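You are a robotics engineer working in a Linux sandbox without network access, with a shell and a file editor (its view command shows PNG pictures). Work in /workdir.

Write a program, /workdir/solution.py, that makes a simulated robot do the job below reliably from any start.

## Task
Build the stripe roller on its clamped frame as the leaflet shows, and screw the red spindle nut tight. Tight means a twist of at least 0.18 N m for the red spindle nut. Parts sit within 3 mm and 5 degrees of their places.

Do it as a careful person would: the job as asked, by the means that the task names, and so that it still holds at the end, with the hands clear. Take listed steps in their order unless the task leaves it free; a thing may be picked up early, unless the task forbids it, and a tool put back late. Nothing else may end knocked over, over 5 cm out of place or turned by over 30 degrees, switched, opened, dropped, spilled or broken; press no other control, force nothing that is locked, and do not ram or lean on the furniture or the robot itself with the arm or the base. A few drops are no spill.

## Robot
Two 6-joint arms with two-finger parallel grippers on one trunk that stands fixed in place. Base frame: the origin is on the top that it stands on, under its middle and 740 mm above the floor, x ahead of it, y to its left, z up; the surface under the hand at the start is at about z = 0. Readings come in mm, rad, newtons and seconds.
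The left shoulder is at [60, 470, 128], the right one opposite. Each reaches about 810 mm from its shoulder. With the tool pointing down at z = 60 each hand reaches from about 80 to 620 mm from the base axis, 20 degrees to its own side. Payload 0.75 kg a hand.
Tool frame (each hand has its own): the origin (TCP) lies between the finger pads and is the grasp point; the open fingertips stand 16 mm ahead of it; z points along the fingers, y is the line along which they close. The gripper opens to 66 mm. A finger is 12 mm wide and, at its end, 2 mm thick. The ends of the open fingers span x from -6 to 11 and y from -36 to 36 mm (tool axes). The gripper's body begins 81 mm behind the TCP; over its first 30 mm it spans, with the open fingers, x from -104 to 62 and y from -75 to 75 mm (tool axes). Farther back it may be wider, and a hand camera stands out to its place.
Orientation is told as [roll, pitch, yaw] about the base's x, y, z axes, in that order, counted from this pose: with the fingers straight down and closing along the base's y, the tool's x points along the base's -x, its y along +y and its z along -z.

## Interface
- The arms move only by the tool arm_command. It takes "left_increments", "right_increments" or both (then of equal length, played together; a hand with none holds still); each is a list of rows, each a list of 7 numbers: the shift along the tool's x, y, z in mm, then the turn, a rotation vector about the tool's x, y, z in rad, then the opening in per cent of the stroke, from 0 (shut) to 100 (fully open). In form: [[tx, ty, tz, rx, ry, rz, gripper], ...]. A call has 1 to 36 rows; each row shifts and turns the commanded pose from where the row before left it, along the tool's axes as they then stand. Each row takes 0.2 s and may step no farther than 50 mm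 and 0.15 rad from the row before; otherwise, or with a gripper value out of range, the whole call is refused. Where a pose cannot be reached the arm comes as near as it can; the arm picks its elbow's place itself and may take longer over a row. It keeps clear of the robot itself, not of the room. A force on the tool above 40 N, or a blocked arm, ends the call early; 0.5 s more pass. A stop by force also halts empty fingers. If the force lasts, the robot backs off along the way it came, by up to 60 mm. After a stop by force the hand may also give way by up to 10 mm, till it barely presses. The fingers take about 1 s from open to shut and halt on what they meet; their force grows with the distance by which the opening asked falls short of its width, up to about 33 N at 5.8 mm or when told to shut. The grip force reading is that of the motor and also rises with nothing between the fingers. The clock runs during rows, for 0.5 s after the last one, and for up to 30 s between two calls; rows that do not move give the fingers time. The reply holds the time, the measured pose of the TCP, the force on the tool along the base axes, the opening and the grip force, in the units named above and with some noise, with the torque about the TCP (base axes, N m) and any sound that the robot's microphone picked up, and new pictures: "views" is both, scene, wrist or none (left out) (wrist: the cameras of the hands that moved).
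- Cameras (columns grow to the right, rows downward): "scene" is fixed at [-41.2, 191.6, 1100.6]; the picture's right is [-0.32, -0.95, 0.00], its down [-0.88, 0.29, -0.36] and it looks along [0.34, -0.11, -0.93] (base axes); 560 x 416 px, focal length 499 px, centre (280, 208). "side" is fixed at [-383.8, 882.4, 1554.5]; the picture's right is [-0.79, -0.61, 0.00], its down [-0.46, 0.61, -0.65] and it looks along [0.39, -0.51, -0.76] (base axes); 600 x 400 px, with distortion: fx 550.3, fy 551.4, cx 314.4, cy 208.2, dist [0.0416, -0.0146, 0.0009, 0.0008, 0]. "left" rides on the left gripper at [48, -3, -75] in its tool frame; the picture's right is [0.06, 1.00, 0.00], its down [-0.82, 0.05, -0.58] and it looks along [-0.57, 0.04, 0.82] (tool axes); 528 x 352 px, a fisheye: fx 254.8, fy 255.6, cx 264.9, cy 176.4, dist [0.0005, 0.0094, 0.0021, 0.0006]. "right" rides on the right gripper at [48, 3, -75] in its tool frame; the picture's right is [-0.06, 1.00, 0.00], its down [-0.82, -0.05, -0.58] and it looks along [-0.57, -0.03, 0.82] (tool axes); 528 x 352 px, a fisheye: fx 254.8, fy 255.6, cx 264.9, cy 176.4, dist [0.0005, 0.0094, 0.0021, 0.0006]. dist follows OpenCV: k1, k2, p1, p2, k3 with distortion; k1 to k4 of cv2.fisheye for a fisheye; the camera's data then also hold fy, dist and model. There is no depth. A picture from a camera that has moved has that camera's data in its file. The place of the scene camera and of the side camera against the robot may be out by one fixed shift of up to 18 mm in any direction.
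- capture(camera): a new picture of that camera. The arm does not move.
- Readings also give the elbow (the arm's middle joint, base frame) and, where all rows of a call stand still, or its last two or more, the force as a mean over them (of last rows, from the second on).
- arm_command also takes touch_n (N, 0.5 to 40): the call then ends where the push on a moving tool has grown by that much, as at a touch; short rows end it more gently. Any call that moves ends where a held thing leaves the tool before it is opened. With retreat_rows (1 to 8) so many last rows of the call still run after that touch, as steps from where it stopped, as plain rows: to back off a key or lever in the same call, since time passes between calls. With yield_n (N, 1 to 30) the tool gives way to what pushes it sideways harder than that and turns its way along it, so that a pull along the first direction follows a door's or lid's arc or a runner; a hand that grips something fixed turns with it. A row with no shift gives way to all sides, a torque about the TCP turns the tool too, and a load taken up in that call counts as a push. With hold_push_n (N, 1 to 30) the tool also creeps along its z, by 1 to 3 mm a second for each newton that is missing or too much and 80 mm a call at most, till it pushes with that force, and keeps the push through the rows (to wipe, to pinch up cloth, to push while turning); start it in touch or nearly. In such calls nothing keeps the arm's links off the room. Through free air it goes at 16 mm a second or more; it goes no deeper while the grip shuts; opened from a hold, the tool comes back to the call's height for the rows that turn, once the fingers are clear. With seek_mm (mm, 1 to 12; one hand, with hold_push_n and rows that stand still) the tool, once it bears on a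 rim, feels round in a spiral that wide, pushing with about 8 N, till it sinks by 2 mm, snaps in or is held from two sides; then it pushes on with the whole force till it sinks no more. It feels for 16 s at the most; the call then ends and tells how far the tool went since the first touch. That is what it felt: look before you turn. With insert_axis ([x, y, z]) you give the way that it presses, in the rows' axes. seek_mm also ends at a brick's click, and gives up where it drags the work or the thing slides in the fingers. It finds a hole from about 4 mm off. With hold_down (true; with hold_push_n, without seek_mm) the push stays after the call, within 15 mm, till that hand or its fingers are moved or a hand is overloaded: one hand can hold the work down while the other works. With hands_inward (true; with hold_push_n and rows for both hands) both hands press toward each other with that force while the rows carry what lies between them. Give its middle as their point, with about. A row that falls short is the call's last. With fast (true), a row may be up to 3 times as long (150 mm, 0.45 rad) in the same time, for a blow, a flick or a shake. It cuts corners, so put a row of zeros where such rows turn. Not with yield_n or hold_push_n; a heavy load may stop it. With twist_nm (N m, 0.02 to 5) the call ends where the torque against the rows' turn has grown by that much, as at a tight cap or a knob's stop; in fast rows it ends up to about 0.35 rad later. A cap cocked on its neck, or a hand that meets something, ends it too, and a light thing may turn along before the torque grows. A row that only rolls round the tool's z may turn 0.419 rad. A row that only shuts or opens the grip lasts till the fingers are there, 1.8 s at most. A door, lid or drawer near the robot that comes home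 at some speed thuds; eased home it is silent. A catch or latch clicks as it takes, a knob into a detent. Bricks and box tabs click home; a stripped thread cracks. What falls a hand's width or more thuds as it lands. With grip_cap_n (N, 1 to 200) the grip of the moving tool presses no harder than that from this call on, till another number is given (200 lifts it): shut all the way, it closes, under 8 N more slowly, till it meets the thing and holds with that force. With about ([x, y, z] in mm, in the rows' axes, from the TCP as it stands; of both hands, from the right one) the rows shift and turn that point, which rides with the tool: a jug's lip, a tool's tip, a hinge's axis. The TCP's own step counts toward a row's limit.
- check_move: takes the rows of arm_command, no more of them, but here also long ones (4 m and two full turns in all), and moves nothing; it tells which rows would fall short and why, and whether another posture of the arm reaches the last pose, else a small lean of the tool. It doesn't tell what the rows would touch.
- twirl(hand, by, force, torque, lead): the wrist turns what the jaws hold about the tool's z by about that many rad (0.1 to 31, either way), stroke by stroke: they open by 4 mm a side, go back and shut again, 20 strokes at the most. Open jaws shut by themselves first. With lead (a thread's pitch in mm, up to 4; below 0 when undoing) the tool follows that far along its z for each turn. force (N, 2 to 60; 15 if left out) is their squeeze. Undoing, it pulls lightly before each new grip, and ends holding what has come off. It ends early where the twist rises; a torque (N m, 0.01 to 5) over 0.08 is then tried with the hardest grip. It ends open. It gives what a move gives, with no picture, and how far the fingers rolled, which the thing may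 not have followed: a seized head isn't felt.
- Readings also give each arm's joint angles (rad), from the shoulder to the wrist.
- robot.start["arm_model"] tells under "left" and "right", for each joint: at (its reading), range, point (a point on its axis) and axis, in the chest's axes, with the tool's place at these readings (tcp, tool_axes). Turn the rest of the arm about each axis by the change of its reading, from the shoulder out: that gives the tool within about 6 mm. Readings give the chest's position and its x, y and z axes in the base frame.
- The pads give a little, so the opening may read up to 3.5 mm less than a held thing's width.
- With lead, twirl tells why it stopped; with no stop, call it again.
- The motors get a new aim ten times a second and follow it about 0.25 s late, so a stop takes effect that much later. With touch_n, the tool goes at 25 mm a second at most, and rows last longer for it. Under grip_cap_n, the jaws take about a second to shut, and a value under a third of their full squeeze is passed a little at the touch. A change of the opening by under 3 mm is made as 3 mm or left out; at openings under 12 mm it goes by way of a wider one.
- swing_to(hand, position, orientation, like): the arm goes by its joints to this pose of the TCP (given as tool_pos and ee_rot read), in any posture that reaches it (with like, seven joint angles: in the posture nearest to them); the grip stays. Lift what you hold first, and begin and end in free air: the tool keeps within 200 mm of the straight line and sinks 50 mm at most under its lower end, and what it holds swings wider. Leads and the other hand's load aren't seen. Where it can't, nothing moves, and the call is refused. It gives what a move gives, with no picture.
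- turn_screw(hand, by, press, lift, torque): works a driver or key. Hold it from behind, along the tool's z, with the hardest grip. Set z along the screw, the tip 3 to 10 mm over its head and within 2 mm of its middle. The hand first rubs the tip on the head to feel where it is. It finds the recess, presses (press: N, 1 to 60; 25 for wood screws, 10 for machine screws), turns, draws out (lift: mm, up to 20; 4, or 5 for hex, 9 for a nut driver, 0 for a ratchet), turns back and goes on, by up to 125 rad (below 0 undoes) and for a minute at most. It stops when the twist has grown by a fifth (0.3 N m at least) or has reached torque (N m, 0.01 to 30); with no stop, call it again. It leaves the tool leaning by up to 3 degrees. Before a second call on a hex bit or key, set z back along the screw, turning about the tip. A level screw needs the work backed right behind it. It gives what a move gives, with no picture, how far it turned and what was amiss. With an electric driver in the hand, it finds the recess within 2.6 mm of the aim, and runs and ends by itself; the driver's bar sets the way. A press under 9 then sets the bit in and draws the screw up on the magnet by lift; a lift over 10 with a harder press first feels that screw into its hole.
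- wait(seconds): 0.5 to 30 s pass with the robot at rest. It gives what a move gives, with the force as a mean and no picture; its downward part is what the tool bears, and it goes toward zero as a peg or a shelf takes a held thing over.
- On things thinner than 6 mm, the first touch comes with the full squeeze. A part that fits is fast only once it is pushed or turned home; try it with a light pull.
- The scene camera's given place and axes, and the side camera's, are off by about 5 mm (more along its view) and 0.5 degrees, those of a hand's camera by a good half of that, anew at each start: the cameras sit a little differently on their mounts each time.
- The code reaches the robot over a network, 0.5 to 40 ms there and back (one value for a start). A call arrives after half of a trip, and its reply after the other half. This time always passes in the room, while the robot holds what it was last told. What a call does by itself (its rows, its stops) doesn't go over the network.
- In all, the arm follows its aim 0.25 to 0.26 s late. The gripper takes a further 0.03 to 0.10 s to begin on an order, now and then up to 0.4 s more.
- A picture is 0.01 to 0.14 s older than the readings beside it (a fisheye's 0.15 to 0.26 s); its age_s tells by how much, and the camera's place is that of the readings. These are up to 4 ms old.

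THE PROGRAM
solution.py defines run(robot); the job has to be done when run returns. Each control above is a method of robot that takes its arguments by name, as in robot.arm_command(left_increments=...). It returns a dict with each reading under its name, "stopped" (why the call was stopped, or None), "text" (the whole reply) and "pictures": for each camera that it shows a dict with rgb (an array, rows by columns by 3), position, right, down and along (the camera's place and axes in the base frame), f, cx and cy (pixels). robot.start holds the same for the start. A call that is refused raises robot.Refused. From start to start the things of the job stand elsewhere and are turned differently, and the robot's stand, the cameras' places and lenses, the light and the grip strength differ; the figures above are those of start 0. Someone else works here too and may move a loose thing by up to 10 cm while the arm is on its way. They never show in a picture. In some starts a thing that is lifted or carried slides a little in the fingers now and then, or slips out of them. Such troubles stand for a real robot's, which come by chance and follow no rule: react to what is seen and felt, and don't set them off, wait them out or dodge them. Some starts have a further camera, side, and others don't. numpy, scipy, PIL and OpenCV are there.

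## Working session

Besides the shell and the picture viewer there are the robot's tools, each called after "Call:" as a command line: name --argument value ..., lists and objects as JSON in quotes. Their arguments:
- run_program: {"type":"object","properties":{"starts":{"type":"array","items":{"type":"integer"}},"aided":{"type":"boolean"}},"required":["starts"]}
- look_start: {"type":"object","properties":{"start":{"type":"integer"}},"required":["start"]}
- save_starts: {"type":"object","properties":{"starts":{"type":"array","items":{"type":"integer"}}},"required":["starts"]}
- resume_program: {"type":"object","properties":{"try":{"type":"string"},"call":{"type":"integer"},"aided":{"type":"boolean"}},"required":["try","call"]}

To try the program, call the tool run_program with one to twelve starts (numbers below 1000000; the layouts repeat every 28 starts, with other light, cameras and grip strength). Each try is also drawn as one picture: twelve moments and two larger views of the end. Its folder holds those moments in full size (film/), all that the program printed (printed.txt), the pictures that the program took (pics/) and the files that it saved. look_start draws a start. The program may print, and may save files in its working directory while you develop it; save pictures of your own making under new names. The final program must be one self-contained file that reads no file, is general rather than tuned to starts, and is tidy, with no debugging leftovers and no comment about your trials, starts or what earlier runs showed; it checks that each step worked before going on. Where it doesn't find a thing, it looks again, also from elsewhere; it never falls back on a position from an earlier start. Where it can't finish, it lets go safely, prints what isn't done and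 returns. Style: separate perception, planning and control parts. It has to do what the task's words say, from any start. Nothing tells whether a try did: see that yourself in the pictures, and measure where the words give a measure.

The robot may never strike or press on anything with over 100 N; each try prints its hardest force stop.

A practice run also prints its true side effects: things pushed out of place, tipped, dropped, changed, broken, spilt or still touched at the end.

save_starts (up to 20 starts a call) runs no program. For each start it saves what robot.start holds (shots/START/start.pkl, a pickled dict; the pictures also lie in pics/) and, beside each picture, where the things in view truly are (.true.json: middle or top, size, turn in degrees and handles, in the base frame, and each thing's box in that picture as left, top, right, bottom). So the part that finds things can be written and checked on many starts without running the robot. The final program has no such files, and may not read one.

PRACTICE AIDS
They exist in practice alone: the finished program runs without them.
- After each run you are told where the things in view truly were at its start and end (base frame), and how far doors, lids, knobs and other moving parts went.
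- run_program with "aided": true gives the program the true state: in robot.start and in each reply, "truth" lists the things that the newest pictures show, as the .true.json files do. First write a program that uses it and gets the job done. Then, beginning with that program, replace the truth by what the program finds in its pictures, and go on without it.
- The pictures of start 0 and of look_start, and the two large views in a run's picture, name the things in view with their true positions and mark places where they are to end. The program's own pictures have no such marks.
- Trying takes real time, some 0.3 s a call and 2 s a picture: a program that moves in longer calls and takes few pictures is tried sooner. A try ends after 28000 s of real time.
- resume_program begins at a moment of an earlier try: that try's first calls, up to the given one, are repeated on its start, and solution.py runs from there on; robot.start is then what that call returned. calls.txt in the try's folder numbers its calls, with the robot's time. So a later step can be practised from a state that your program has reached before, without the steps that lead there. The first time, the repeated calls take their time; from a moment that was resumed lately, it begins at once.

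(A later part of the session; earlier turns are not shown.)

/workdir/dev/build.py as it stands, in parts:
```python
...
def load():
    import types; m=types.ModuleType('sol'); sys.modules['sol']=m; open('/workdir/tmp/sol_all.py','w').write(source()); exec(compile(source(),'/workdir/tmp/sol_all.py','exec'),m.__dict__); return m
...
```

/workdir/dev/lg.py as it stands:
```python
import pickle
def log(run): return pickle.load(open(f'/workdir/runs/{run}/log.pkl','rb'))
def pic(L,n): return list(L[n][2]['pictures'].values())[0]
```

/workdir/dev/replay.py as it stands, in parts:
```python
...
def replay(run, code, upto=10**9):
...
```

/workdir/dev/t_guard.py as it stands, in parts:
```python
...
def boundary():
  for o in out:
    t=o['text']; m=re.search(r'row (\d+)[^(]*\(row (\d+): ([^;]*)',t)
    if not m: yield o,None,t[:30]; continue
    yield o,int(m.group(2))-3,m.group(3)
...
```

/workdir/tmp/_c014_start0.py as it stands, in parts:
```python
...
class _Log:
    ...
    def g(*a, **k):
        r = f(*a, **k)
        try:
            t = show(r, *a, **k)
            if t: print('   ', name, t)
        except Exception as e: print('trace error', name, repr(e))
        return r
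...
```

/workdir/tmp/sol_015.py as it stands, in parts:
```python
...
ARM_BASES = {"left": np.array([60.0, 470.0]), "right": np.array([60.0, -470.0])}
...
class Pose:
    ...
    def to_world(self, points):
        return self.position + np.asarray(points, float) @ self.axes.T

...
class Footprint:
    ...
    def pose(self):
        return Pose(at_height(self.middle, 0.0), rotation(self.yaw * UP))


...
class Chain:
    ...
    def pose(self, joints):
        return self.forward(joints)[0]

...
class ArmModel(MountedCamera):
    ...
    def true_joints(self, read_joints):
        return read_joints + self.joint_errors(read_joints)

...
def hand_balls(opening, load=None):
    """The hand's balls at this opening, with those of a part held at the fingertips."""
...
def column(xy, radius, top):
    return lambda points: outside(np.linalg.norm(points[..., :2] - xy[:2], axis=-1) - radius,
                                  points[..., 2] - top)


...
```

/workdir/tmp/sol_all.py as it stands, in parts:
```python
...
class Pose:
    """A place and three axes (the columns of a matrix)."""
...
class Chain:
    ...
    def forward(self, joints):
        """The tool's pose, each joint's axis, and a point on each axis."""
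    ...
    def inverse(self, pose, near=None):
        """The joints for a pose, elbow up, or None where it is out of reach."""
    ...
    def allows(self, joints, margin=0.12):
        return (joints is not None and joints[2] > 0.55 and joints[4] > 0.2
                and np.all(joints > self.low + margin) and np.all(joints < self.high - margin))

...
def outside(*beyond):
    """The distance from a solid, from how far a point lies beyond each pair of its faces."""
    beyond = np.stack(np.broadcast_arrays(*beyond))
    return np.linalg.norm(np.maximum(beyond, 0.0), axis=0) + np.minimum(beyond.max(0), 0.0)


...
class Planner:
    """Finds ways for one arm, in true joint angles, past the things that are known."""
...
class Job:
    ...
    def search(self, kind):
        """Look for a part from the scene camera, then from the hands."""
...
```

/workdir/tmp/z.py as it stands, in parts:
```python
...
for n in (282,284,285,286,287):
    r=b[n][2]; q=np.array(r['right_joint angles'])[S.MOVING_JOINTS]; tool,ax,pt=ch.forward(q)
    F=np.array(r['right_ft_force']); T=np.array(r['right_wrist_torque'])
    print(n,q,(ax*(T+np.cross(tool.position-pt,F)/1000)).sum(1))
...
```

```bash
cd /workdir; cat dev/replay.py; cat dev/dry2.py; sed -n 39,42p runs/015_start11/trace.txt | cut -c1-400
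```

```text
"""Replay a logged run offline with the code that made it; collects every placed view."""
import sys, pickle, types, io, contextlib, numpy as np
sys.path.insert(0,'/workdir/dev')
from lg import *
class Stop(Exception): pass
def replay(run, code, upto=10**9):
    src=open(code).read().split('# ======== development wrapper')[0]
    m=types.ModuleType('old'); sys.modules['old']=m; exec(compile(src,code,'exec'),m.__dict__)
    L=log(run)
    class R:
        Refused=KeyError; start=L[0][2]; n=0
        def __getattr__(s,name):
            def call(**kw):
                s.n+=1
                if s.n>min(upto,len(L)-1): raise Stop
                assert L[s.n][0]==name,(s.n,name,L[s.n][0])
                return L[s.n][2]
            return call
    r=R(); job=m.Job(r); views={}
    v0=m.World.view
    def view(w,c,j,p):
        v=v0(w,c,j,p)
        n=[i for i in range(r.n+1) if any(q is p for q in L[i][2].get('pictures',{}).values())][-1]
        views[n]=dict(pos=v.place.position,axes=v.place.axes,parts=[(q.kind.name,q.top.copy()) for q in w.parts],stack=len(w.stack),spindle=w.spindle() if w.spindle_seen else None,layout=(w.layout.frame and (w.layout.frame.middle,w.layout.frame.yaw),[(l.middle,l.yaw) for l in w.layout.leaflets]),caller=sys._getframe(1).f_code.co_name+'<'+sys._getframe(2).f_code.co_name)
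        return v
    m.World.view=view
    try:
        with contextlib.redirect_stdout(io.StringIO()): job.build()
    except (Stop,m.Unfinished): pass
    return job,views,L
if __name__=='__main__':
    for run in sys.argv[2:]:
        job,views,L=replay(run,sys.argv[1]); pickle.dump(views,open(f'/workdir/runs/{run}/views.pkl','wb')); print(run,len(views))
# dry run against a kinematic fake (start pictures only) to catch programming errors
import sys,pickle,numpy as np,importlib.util,os
os.makedirs("/workdir/tmp/d"+sys.argv[1],exist_ok=True); os.chdir("/workdir/tmp/d"+sys.argv[1])
spec=importlib.util.spec_from_file_location('sol','/workdir/solution.py'); S=importlib.util.module_from_spec(spec); sys.modules['sol']=S; spec.loader.exec_module(S)
class Fake:
    class Refused(Exception): pass
    def __init__(s,n):
        s.start=pickle.load(open(f'/workdir/shots/{n}/start.pkl','rb')); s.last={k:v for k,v in s.start.items() if k not in('arm_model','pictures')}
        s.ch={h:S.Chain(s.start['arm_model'][h]) for h in('left','right')}
    def capture(s,camera): return {'pictures':{camera:s.start['pictures'][camera]}}
    def arm_command(s,**kw):
        r=dict(s.last)
        for h in s.ch:
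            if h+'_increments' in kw:
                rows=kw[h+'_increments']; assert 1<=len(rows)<=36
                p=S.read_pose(r,h); q=np.array(r[h+'_joint angles'])[S.MOVING_JOINTS]
                for row in rows:
                    assert np.linalg.norm(row[:3])<=50 and (np.linalg.norm(row[3:6])<=.15 or (not any(row[:5]) and abs(row[5])<.419)) and 0<=row[6]<=100,row
                    p=p.carrying(S.Pose(np.array(row[:3]),S.rotation(row[3:6]))); q=s.ch[h].inverse(p,q)
                    assert np.all(q>s.ch[h].low) and np.all(q<s.ch[h].high),q
                r[h+'_tool_pos']=p.position.round(1).tolist(); r[h+'_ee_rot']=S.Rotation.from_matrix(p.axes@S.POINTING_DOWN).as_euler('xyz').tolist()
                r[h+'_joint angles']=np.insert(q,2,0).tolist(); r[h+'_opening']=rows[-1][6]*.66; r['t']+=.2*len(rows)+.5
        s.last=r; return r
import random
random.seed(int(sys.argv[2])); P=float(sys.argv[3]); note0=S.World.note
import json
T=[t for t in json.load(open(f'/workdir/shots/{sys.argv[1]}/pics/000_scene.true.json'))['things']]
def note(w,c,j,p):
    if not w.looks: w.parts=[S.Part(k,S.at_height(t['centre'],k.height),quality=1) for t in T for k in S.KINDS if k.name==t['name']]
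    w.looks+=1
    for k in S.KINDS:
        if w.surplus(k)<0 and c is w.scene and not any(h.load is k for h in J[0].hands.values()): w.parts.append(S.Part(k,S.at_height([200,-50],k.height),quality=1))
    return [(p,p) for p in w.parts]
J=[]; i0=S.Job.__init__
def init(s,r): i0(s,r); J.append(s)
S.Job.__init__=init
S.World.note=note; S.World.note_roughly=lambda *a:0; S.World.calibrate=lambda *a:0
S.fit_standing=lambda v,k,g:(g,1); S.find_spindle=lambda v,g:g; S.find_held=lambda v,k,e:(e,1)
S.find_on_spindle=lambda v,k,xy,h:(h[0]+(20 if random.random()<3*P else 0),1. if J[0].brought or k is S.NUT else 0)
S.Hand.grips=lambda s,k:random.random()>P
rt=S.Hand.roll_to
def roll_to(s,roll,step,**o):
    r=rt(s,roll,step,**o); return r and not ('twist_nm' in o and random.random()<.3)
S.Hand.roll_to=roll_to; r0=S.Hand.roll
def roll(s,a,*x,**o):
    r=r0(s,a,*x,**o)
    if abs(a)<.1: s.twist=.5
    return r
S.Hand.roll=roll; S.Hand.miss=lambda s:np.zeros(6)
f=Fake(int(sys.argv[1])); S.run(f); print('t',f.last['t'])
yellow[354.2 -47.2]q0.98 orange[209.3  30.9]q0.98 yellow[ 346.1 -143.9]q0.98 blue[179.2 -85.9]q0.94 blue[ 162.6 -335.8]q0.93 red[ 236.8 -361.5]q0.97 orange[ 322. -432.]q0.98 white[  74.9 -159.5]q0.99 black[301.9 177. ]q0.88 black[ 360.6 -274.6]q0.81
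 left [-0.94 -3.17  0.48] [ 0.11 -0.03 -0.01 -0.94  0.94 -1.15  0.94  0.24 -0.39  0.   -1.44  1.83  2.71  3.95  0.  ]
 right [ 0.24 -0.17 -0.91] [ 0.15  0.08  0.05  1.44 -0.28 -0.02 -3.19 -2.98 -3.71  0.    0.98  0.69 -3.87 -0.56 -0.  ]
    note_spindle [ 282.65 -126.95    0.  ]
```

View /workdir/start0/pics/000_side.png

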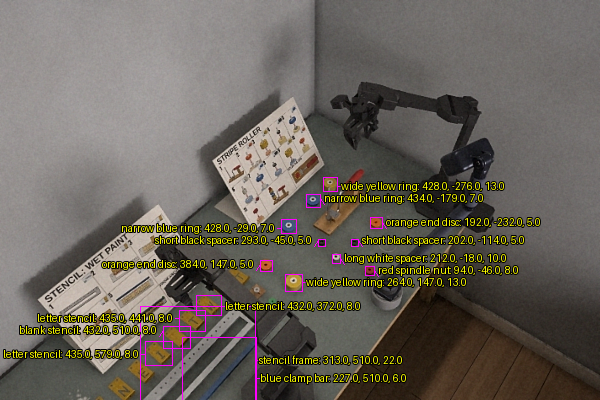

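```bash
cd /workdir; python3 - <<'E'
import sys; sys.path.insert(0,'/workdir/dev'); import numpy as np, replay
np.set_printoptions(precision=2,suppress=True,linewidth=200)
job,views,L=replay.replay('015_start11','tmp/sol_015.py',285)
S=sys.modules['old']; h=job.right; B=S.ARM_BASES['right']
def rooms(j,op=52):
    b=S.hand_balls(op); p=h.chain.pose(j).to_world(b[:,:3]); d=S.column(B,107,86)(p)-b[:,3]; d2=S.column(B,62,170)(p)-b[:,3]
    return round(d.min(),1),b[d.argmin()],p[d.argmin()],round(d2.min(),1),b[d2.argmin()]
for n in (284,285,286,296,297,298):
    j=np.array(L[n][2]['right_joint angles'])[S.MOVING_JOINTS]
    print(n,L[n][2]['right_ft_force'],'read',rooms(j),'\n     true',rooms(h.model.true_joints(j)))
E
```

```text
284 [0.1, 0.3, 2.9] read (np.float64(-0.2), array([ -87.,  -14., -112.,   28.]), array([ 193.43, -489.16,   86.21]), np.float64(41.2), array([-13., -58., -98.,  20.])) 
     true (np.float64(10.0), array([-13., -58., -98.,  20.]), array([ 170.4 , -419.51,  112.34]), np.float64(39.4), array([-13., -58., -98.,  20.]))
285 [-1.8, -6.7, 19.5] read (np.float64(-1.2), array([ -87.,  -14., -112.,   28.]), array([ 192.15, -491.05,   74.06]), np.float64(40.0), array([-13., -58., -98.,  20.])) 
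     true (np.float64(-0.2), array([-13., -58., -98.,  20.]), array([ 169.51, -421.78,  101.22]), np.float64(37.7), array([-13., -58., -98.,  20.]))
286 [-1.7, -6.0, 17.9] read (np.float64(-2.5), array([ -87.,  -14., -112.,   28.]), array([ 190.77, -491.55,   73.37]), np.float64(40.0), array([-13., -58., -98.,  20.])) 
     true (np.float64(-1.0), array([-13., -58., -98.,  20.]), array([ 169.43, -421.78,  100.29]), np.float64(37.6), array([-13., -58., -98.,  20.]))
296 [0.6, -1.2, 4.4] read (np.float64(-1.9), array([ -87.,  -14., -112.,   28.]), array([ 191.41, -491.13,   83.93]), np.float64(38.1), array([-13., -58., -98.,  20.])) 
     true (np.float64(6.8), array([-13., -58., -98.,  20.]), array([ 167.96, -421.83,  110.35]), np.float64(36.2), array([-13., -58., -98.,  20.]))
297 [-0.8, -6.4, 12.1] read (np.float64(-1.2), array([ -87.,  -14., -112.,   28.]), array([ 192.4 , -489.66,   76.2 ]), np.float64(40.6), array([-13., -58., -98.,  20.])) 
     true (np.float64(1.2), array([-13., -58., -98.,  20.]), array([ 169.54, -420.08,  102.47]), np.float64(38.4), array([-13., -58., -98.,  20.]))
298 [-7.5, -14.5, 35.6] read (np.float64(-2.3), array([ -87.,  -14., -112.,   28.]), array([ 191.17, -489.82,   71.66]), np.float64(40.8), array([-13., -58., -98.,  20.])) 
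     true (np.float64(-1.6), array([-13., -58., -98.,  20.]), array([ 169.48, -420.18,   98.69]), np.float64(38.3), array([-13., -58., -98.,  20.]))
```

```bash
cd /workdir; cat > dev/t_guardfit2.py <<'E'
import sys; sys.path.insert(0,'/workdir/dev'); import t_guard as g, numpy as np
from scipy.optimize import differential_evolution
S=g.S; D=[]
pl=S.Planner(g.w,'right',62)
for o,i,why in g.boundary():
    if o['tag']=='base' or i is None or i<1 or 'body' not in why: continue
    ax=o['axes']; p=0.5*(o['pts'][i]+o['pts'][i-1]); j=pl.chain.inverse(S.Pose(p,ax))
    if j is None or not pl.chain.allows(j): continue
    tool,axes,pts=pl.chain.forward(j)
    D.append((j,tool.to_world(pl.balls[:,:3])))
R=pl.balls[:,3]; C=np.array([d[1] for d in D]); J=np.array([d[0] for d in D]); Z=C[...,2]; rr=np.hypot(C[...,0],C[...,1])
def show(f,bounds):
    r=differential_evolution(lambda x:np.abs(f(x).min(1)).mean(),bounds,seed=1,maxiter=60,tol=1e-3)
    e=f(r.x).min(1); print(r.x,np.percentile(e,[0,5,25,50,75,95,100])); 
    for k in list(np.argsort(-e)[:5])+list(np.argsort(e)[:5]): print(round(e[k]),np.round(J[k],2).tolist(),pl.balls[f(r.x)[k].argmin()],C[k,f(r.x)[k].argmin()])
show(lambda x:S.outside(rr-x[0],Z-x[1])-R,[(20,80),(20,300)])
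show(lambda x:np.minimum(S.outside(rr-x[0],Z-x[1]),S.outside(rr-x[2],Z-x[3]))-R,[(30,80),(10,150),(0,60),(100,600)])
E
python3 dev/t_guardfit2.py; python3 - <<'E'
import cv2
a=cv2.imread('/workdir/start0/pics/000_side.png'); import pickle
st=pickle.load(open('/workdir/shots/0/start.pkl','rb')); a=st['pictures']['side']['rgb'][:,:,::-1]; b=st['pictures']['scene']['rgb'][:,:,::-1]
A=cv2.resize(a[120:340,330:530],None,fx=3,fy=3,interpolation=cv2.INTER_CUBIC); B=cv2.resize(b[196:416,250:560],None,fx=3,fy=3,interpolation=cv2.INTER_CUBIC)
import numpy as np
cv2.imwrite('/workdir/tmp/v.png',np.clip(np.hstack([A,B]).astype(float)*1.5,0,255).astype('uint8'))
E
```

```text
[ 35. 100.] [-19.7 -14.7  -3.   -0.    3.2  11.9  18.4]
18 [1.79, 0.18, 2.25, -0.92, 0.46, 1.53] [-12.  46. -46.  14.] [ -1.5 -67.4  61.5]
18 [1.35, 0.41, 1.87, 0.61, 1.09, -2.15] [-12. -46. -46.  14.] [ 59.1 -32.4  61.5]
15 [1.48, 0.24, 2.15, 0.22, 0.21, -0.29] [-12.  46. -46.  14.] [ 43.4 -46.4  61.5]
13 [1.4, 0.3, 2.05, 0.8, 0.48, -1.35] [ 1.  32.5 13.   3. ] [ 36.6 -35.8   4.4]
13 [1.37, 0.7, 1.34, 0.4, 1.5, -2.41] [  1.  -32.5  13.    3. ] [50.7 -1.1  4.4]
-20 [1.79, 0.49, 1.72, -0.41, 1.34, 2.49] [ 14.  58. -98.  20.] [ 31.1 -16.6  92.2]
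-18 [1.56, 0.74, 1.26, -0.27, 1.63, 2.66] [ 14. -58. -98.  20.] [ 33.7 -16.4  92.2]
-15 [1.52, 0.54, 1.52, 0.0, 1.09, 1.52] [ 54.   0. -82.  13.] [30. -0. 98.]
-15 [1.55, 0.42, 1.72, 0.0, 1.0, 2.25] [ 54.   0. -82.  13.] [27.9 -5.3 98. ]
-15 [1.54, 0.42, 1.73, 0.0, 1.0, 1.89] [ 54.   0. -82.  13.] [ 22.  -23.5  98. ]
[ 48.6  50.6  20.9 102.1] [-11.2  -8.   -2.2  -0.    2.    5.1   6.7]
7 [1.75, 0.19, 2.09, -0.0, 0.86, 0.0] [ -87.  -14. -112.   28.] [ -1.3 -43.9 128. ]
6 [1.79, 0.18, 2.25, -0.92, 0.46, 1.53] [ -6.  42. -28.  11.] [  4.1 -65.7  43. ]
6 [1.35, 0.41, 1.87, 0.61, 1.09, -2.15] [ -6. -42. -28.  11.] [ 54.8 -36.4  43. ]
6 [1.74, 0.24, 2.01, -0.0, 0.89, -0.36] [ -87.  -14. -112.   28.] [-31.4 -29.7 128. ]
5 [1.73, 0.26, 1.98, 0.0, 0.9, 1.03] [-12.  46. -46.  14.] [-20.4 -61.   62. ]
-11 [1.51, 0.55, 1.6, -0.51, 1.29, -0.89] [ -87.   14. -112.   28.] [ 54.4 -10.   66. ]
-11 [1.55, 0.55, 1.61, -0.01, 1.53, -0.02] [ -87.   14. -112.   28.] [54.4 14.2 66. ]
-10 [1.56, 0.42, 1.84, -0.67, 0.99, -1.17] [ -87.  -14. -112.   28.] [ 35. -47.  66.]
-9 [1.4, 0.32, 2.01, 0.79, 0.77, 1.36] [ 6.  32.5 13.   3. ] [ 37.4 -20.3   8.1]
-9 [1.56, 0.43, 1.71, 0.0, 1.01, 1.56] [ 15.  42. -28.  11.] [50.8  4.  44. ]
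```

View /workdir/tmp/v.png

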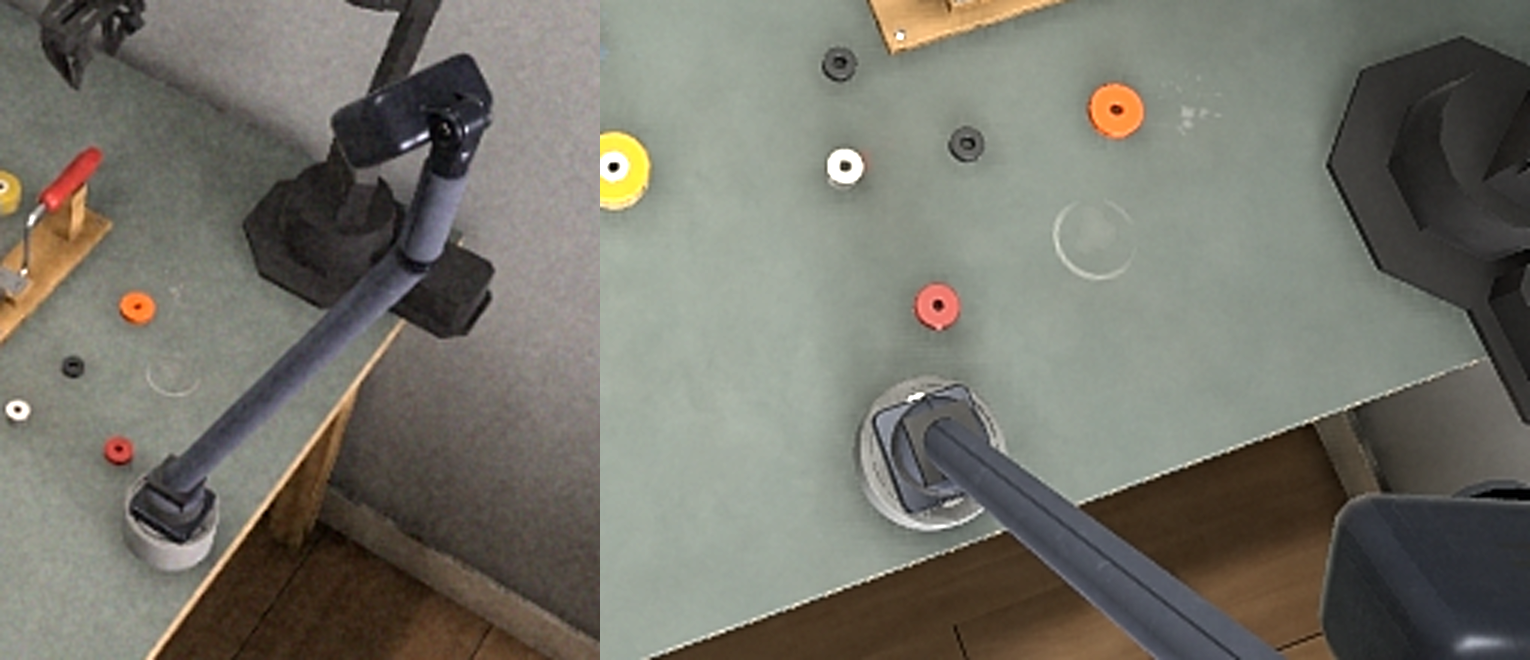

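```bash
cd /workdir; for r in 015_start5 015_start21; do grep -n "Trying" runs/$r/trace.txt; grep -B16 -m1 "fingers missed" runs/$r/trace.txt | cut -c1-200; done; python3 - <<'E'
import glob,re,numpy as np
# last slide before each take
Z=[];XY=[];F=[]
for f in sorted(glob.glob('/workdir/runs/015_*/trace.txt')):
    L=open(f).read().split('\n')
    for i,l in enumerate(L):
        if "'grip_cap_n': 200" in l and 'slide miss' in L[i-1] and float(L[i-1].split()[-1])<60:
            m=np.array(re.search(r'miss \[([^\]]*)\]',L[i-1]).group(1).split(),float); fz=float(re.search(r'F\[[^,]*,[^,]*, ([^\]]*)\]',L[i-2]).group(1))
            Z.append(m[2]);XY.append(np.hypot(*m[:2]));F.append(fz)
for a in (Z,XY,F): print(np.percentile(a,[0,2,10,25,50,75,90,98,100]).round(1),len(a))
E
```

```text
54:Trying again: the orange end disc is not where it was
214:Trying again: the fingers missed the long white spacer
 #117 t242 r n8 [326.6, -176.7, 247.3] op66.0 g0.0 F[-0.6, 0.2, -3.6] Tz0.02   
    slide miss [-1.42  0.34 -0.45] [ 0.02 -0.05  0.21] trim [ 0.7  -0.25 -0.  ] z 244.5
 #118 t244 r n6 [263.7, -244.0, 258.5] op66.0 g0.0 F[5.0, 4.3, 3.9] Tz0.0   
 #119 pic right
    height_on_spindle seated narrow blue ring 0.0
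 #120 pic scene
    choose == long white spacer [470.03  38.85  20.  ] right tilt 0.4 room 12.1 open 48.0
 #121 t257 r n16 [471.6, 39.0, 68.9] op66.0 g0.1 F[3.9, 4.7, 1.7] Tz0.01   
 #122 t258 r n2 [471.3, 39.2, 68.7] op48.0 g0.1 F[0.5, -0.2, 1.4] Tz-0.01   
 #123 pic right
 #124 t260 r n5 [466.5, 34.2, 27.5] op48.0 g0.1 F[10.6, 14.7, -2.3] Tz-0.03   
    slide miss [ 1.93  3.56 16.38] [ 1.35 -0.94 -0.01] trim [-2.17 -0.92  0.  ] z 24.4
 #125 t263 r n13 [469.8, 38.8, 32.6] op48.0 g0.1 F[6.9, 7.5, 0.9] Tz0.02   
    slide miss [-1.33 -1.09 -6.74] [-0.11  0.07  0.25] trim [-0.24  2.64 14.  ] z 29.5
 #126 t265 r n5 [470.5, 38.0, 61.4] op48.0 g0.2 F[2.2, 4.1, -3.6] Tz0.01   
    slide miss [-2.34 -0.44  6.45] [ 0.27  0.3  -0.18] trim [-0.15  1.59  0.  ] z 58.3
Trying again: the fingers missed the long white spacer
345:Trying again: the fingers missed the wide yellow ring
420:Trying again: the fingers missed the orange end disc
424:Trying again: the orange end disc is not where it was
 #193 t372 r n6 [269.8, -250.3, 255.4] op65.5 g0.1 F[6.2, 4.8, 3.1] Tz-0.02   
 #194 pic right
    height_on_spindle seated short black spacer 0.2
 #195 pic scene
    choose == wide yellow ring [476.72  85.41  26.  ] left tilt 0.0 room 17.4 open 66.0
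 #196 t377 r n11 [300.7, -479.2, 301.3] op65.5 g0.0 F[5.0, -0.3, 2.7] Tz-0.02   
 #197 t381 l n20 [477.7, 78.6, 66.2] op65.9 g0.1 F[-10.8, 10.0, -2.5] Tz0.03   
 #198 pic left
 #199 t383 l n4 [474.0, 81.8, 38.9] op65.9 g0.0 F[4.5, -4.0, 1.2] Tz-0.01   
    slide miss [ 1.92 -2.36  3.5 ] [-0.81 -0.38  0.14] trim [-2.53  2.39  0.  ] z 38.5
 #200 t385 l n6 [474.8, 80.1, 31.8] op65.9 g0.0 F[5.2, -5.0, 1.9] Tz-0.01   
    slide miss [ 1.15 -0.67 -0.4 ] [-0.11 -0.02  0.23] trim [-0.61  0.03  3.5 ] z 31.4
 #201 t386 l n4 [476.8, 79.0, 29.7] op65.9 g0.0 F[2.1, -1.8, 1.7] Tz-0.02   
    slide miss [-0.83  0.4  -5.3 ] [ 0.36  0.33 -0.04] trim [ 0.54 -0.64  3.1 ] z 29.3
 #202 t388 l n5 [476.4, 80.7, 60.2] op65.9 g0.0 F[0.9, -1.3, -5.0] Tz0.0   
    slide miss [-0.51 -1.25  6.24] [-0.54 -0.32 -0.05] trim [ 0.33 -0.38  0.  ] z 59.8
Trying again: the fingers missed the wide yellow ring
[-4.4 -3.  -0.9 -0.3  0.1  0.5  1.1  1.8  1.9] 162
[0.  0.1 0.2 0.4 0.7 1.  1.3 1.9 3.5] 162
[ 0.4  1.7  2.   2.4  2.9  3.3  3.7  8.3 35.6] 162
```

```bash
cd /workdir; python3 - <<'E'
import glob,re,numpy as np
for f in sorted(glob.glob('/workdir/runs/015_*/trace.txt')):
    out=[];k=''
    for l in open(f):
        if 'choose ==' in l: k=l.split('==')[1].split()[1][:3]+('' if 'right tilt 0.0' in l else '*')
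        if 'find_held' in l:
            v=[np.array(x.split(),float) for x in re.findall(r'\[([^\]]*)\]',l)]
            if len(v)<4: out.append(k+':NONE'); continue
            d=v[2]-v[0]; out.append(f"{k}:{d[0]:.1f},{d[2]:.1f},{v[3][0]-v[1][0]:.0f}°")
    print(f.split('/')[-2],' '.join(out))
E
```

```text
015_start1 end:1.4,-1.8,1° yel:-0.5,0.4,-0° bla:0.5,-1.6,1° blu:-0.4,-0.6,0° whi:1.2,-1.9,1° blu:0.2,-0.6,-0° bla:0.6,-1.3,1° yel:-0.2,0.3,-0° end*:0.7,-1.8,1° end:0.7,-1.0,1° spi*:1.8,-3.3,-1° spi:0.5,-2.4,-1°
015_start10 end:0.7,-1.9,2° yel:-0.6,1.7,-1° bla:0.1,-0.4,1° blu:-0.3,0.3,-0° whi*:1.2,-2.0,1° whi:0.0,1.3,1° blu*:0.5,-1.2,4° blu:0.3,-2.2,-0° bla:0.7,-1.1,1° yel:-0.6,1.1,-0° end*:0.6,-1.2,3° end:-0.1,-0.4,1° spi:-0.1,-0.1,1°
015_start11 :-0.3,0.8,0° end:-0.0,-0.3,1° yel:-0.2,1.5,1° bla*:0.7,-1.2,0° bla:0.7,-1.2,-2° blu:-0.3,0.7,-0° whi:1.3,-1.2,1° blu*:-0.8,0.2,-0° blu:-0.3,0.4,-0° bla*:0.2,-0.9,1° bla:-0.9,-0.7,-2° yel:-0.5,0.2,-0° end:-0.4,-0.2,1°
015_start16 :1.2,-2.1,1° end*:1.0,-0.9,1° end:0.7,-0.8,2° yel:-0.3,0.5,-0° bla:0.4,-1.4,-1° blu:0.2,-0.4,-1° whi:0.7,-0.1,-0° blu*:0.4,1.0,-1° blu:-0.1,-0.5,-1° bla*:0.2,-0.7,2° bla:1.2,-1.1,-2° yel:-0.3,1.1,-1° end*:1.1,-1.4,-1° end:1.1,-0.6,1° spi:0.4,-0.8,-1°
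015_start21 end:0.6,-1.7,2° yel:-0.1,0.3,-0° bla:0.5,-0.8,1° blu:-0.5,-0.5,-2° whi:1.1,-1.6,1° blu*:0.3,-0.9,-2° blu:0.2,-0.5,-2° bla:0.7,-0.8,1° yel*:0.9,0.3,-0° yel:-0.6,0.8,-0° end:0.6,-0.2,1° spi*:3.5,-6.8,-0° spi:0.8,-1.6,-0°
015_start23 end:0.8,-0.8,2° yel:-0.6,0.8,-0° bla:0.7,-3.1,-2° blu:-1.1,1.3,-1° whi:-0.1,0.5,-0° blu:-0.1,-0.5,-0° bla:0.3,-1.2,-2° yel:-0.4,-0.5,0° end:0.7,-0.7,1° spi*:3.0,-4.7,-0° spi:-0.2,-1.0,-0°
015_start24 end:1.4,0.1,1° yel*:0.6,0.8,-0° yel:0.6,-0.3,-0° bla:1.0,-0.4,1° blu:0.4,-0.4,0° whi:1.5,-2.0,1° blu*:0.6,-0.1,-2° blu:0.6,0.1,-1° bla:0.3,0.2,1° yel*:-0.0,0.0,-0° yel:-0.2,0.3,-0° end*:1.2,-0.9,-2° end:0.6,1.5,0° spi*:0.5,-0.7,3° spi:-1.6,-1.5,-8°
015_start26 end:0.2,-0.8,2° yel:-0.3,1.0,-0° bla:0.5,-2.9,1° blu:0.0,-0.8,-0° whi*:0.6,-2.4,1° whi:1.8,-3.0,2° blu*:0.2,-0.4,0° blu:0.4,-0.7,-0° bla:1.1,-0.5,1° yel:-0.6,1.7,0° end*:0.4,-0.3,1° end:0.6,-1.4,2° spi:-1.9,-1.0,-10°
015_start27 end*:0.4,-0.3,3° end:0.5,-1.3,1° yel:0.1,0.6,-1° bla:0.2,-1.9,-1° blu:-0.8,1.2,-0° whi:1.2,-2.2,1° blu:-0.1,1.1,-0° bla:1.1,-1.5,-1° yel*:-0.2,0.7,-0° yel:0.2,0.0,-0° end*:1.5,-0.5,13° end:0.5,-1.0,1° spi:0.4,-1.5,1°
015_start3 end:0.5,-0.9,1° yel:-0.5,0.3,-0° bla:0.6,-1.5,2° blu:-0.1,0.4,0° whi*:-1.7,3.3,-4° whi:0.5,-0.6,-1° blu*:0.2,-0.1,-2° blu:-0.4,4.0,-1° bla*:1.2,-0.8,13° bla:0.3,-0.3,2° yel*:0.0,0.5,0° yel:-0.0,0.4,-0° end*:0.3,0.3,4° end:-0.2,1.0,1° spi:-1.2,-0.5,-9°
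015_start4 :-0.2,0.2,-2° end:1.2,-1.4,2° yel:-0.3,0.7,-0° bla*:1.0,-1.7,0° bla:1.1,-0.5,-1° blu:-0.3,0.8,-0° whi:1.6,-3.4,1° blu*:0.4,-1.5,-1° blu:-0.6,1.0,-1° bla*:0.3,-0.7,0° bla:0.8,-1.2,-1° yel:0.4,-1.5,0°
015_start5 end:0.9,-1.2,1° yel:0.4,2.0,-0° bla:1.3,-1.8,1° blu:-0.7,2.1,-0° whi*:1.2,-0.6,0° whi:0.2,-0.8,0° blu*:-0.5,2.9,-1° blu:-0.3,0.4,-1° bla:0.7,-0.9,1° yel:-1.0,2.2,-0° end*:0.3,-0.4,2° end:0.6,-1.2,1° spi*:-4.3,4.5,-5° spi:0.8,-0.4,3°
```

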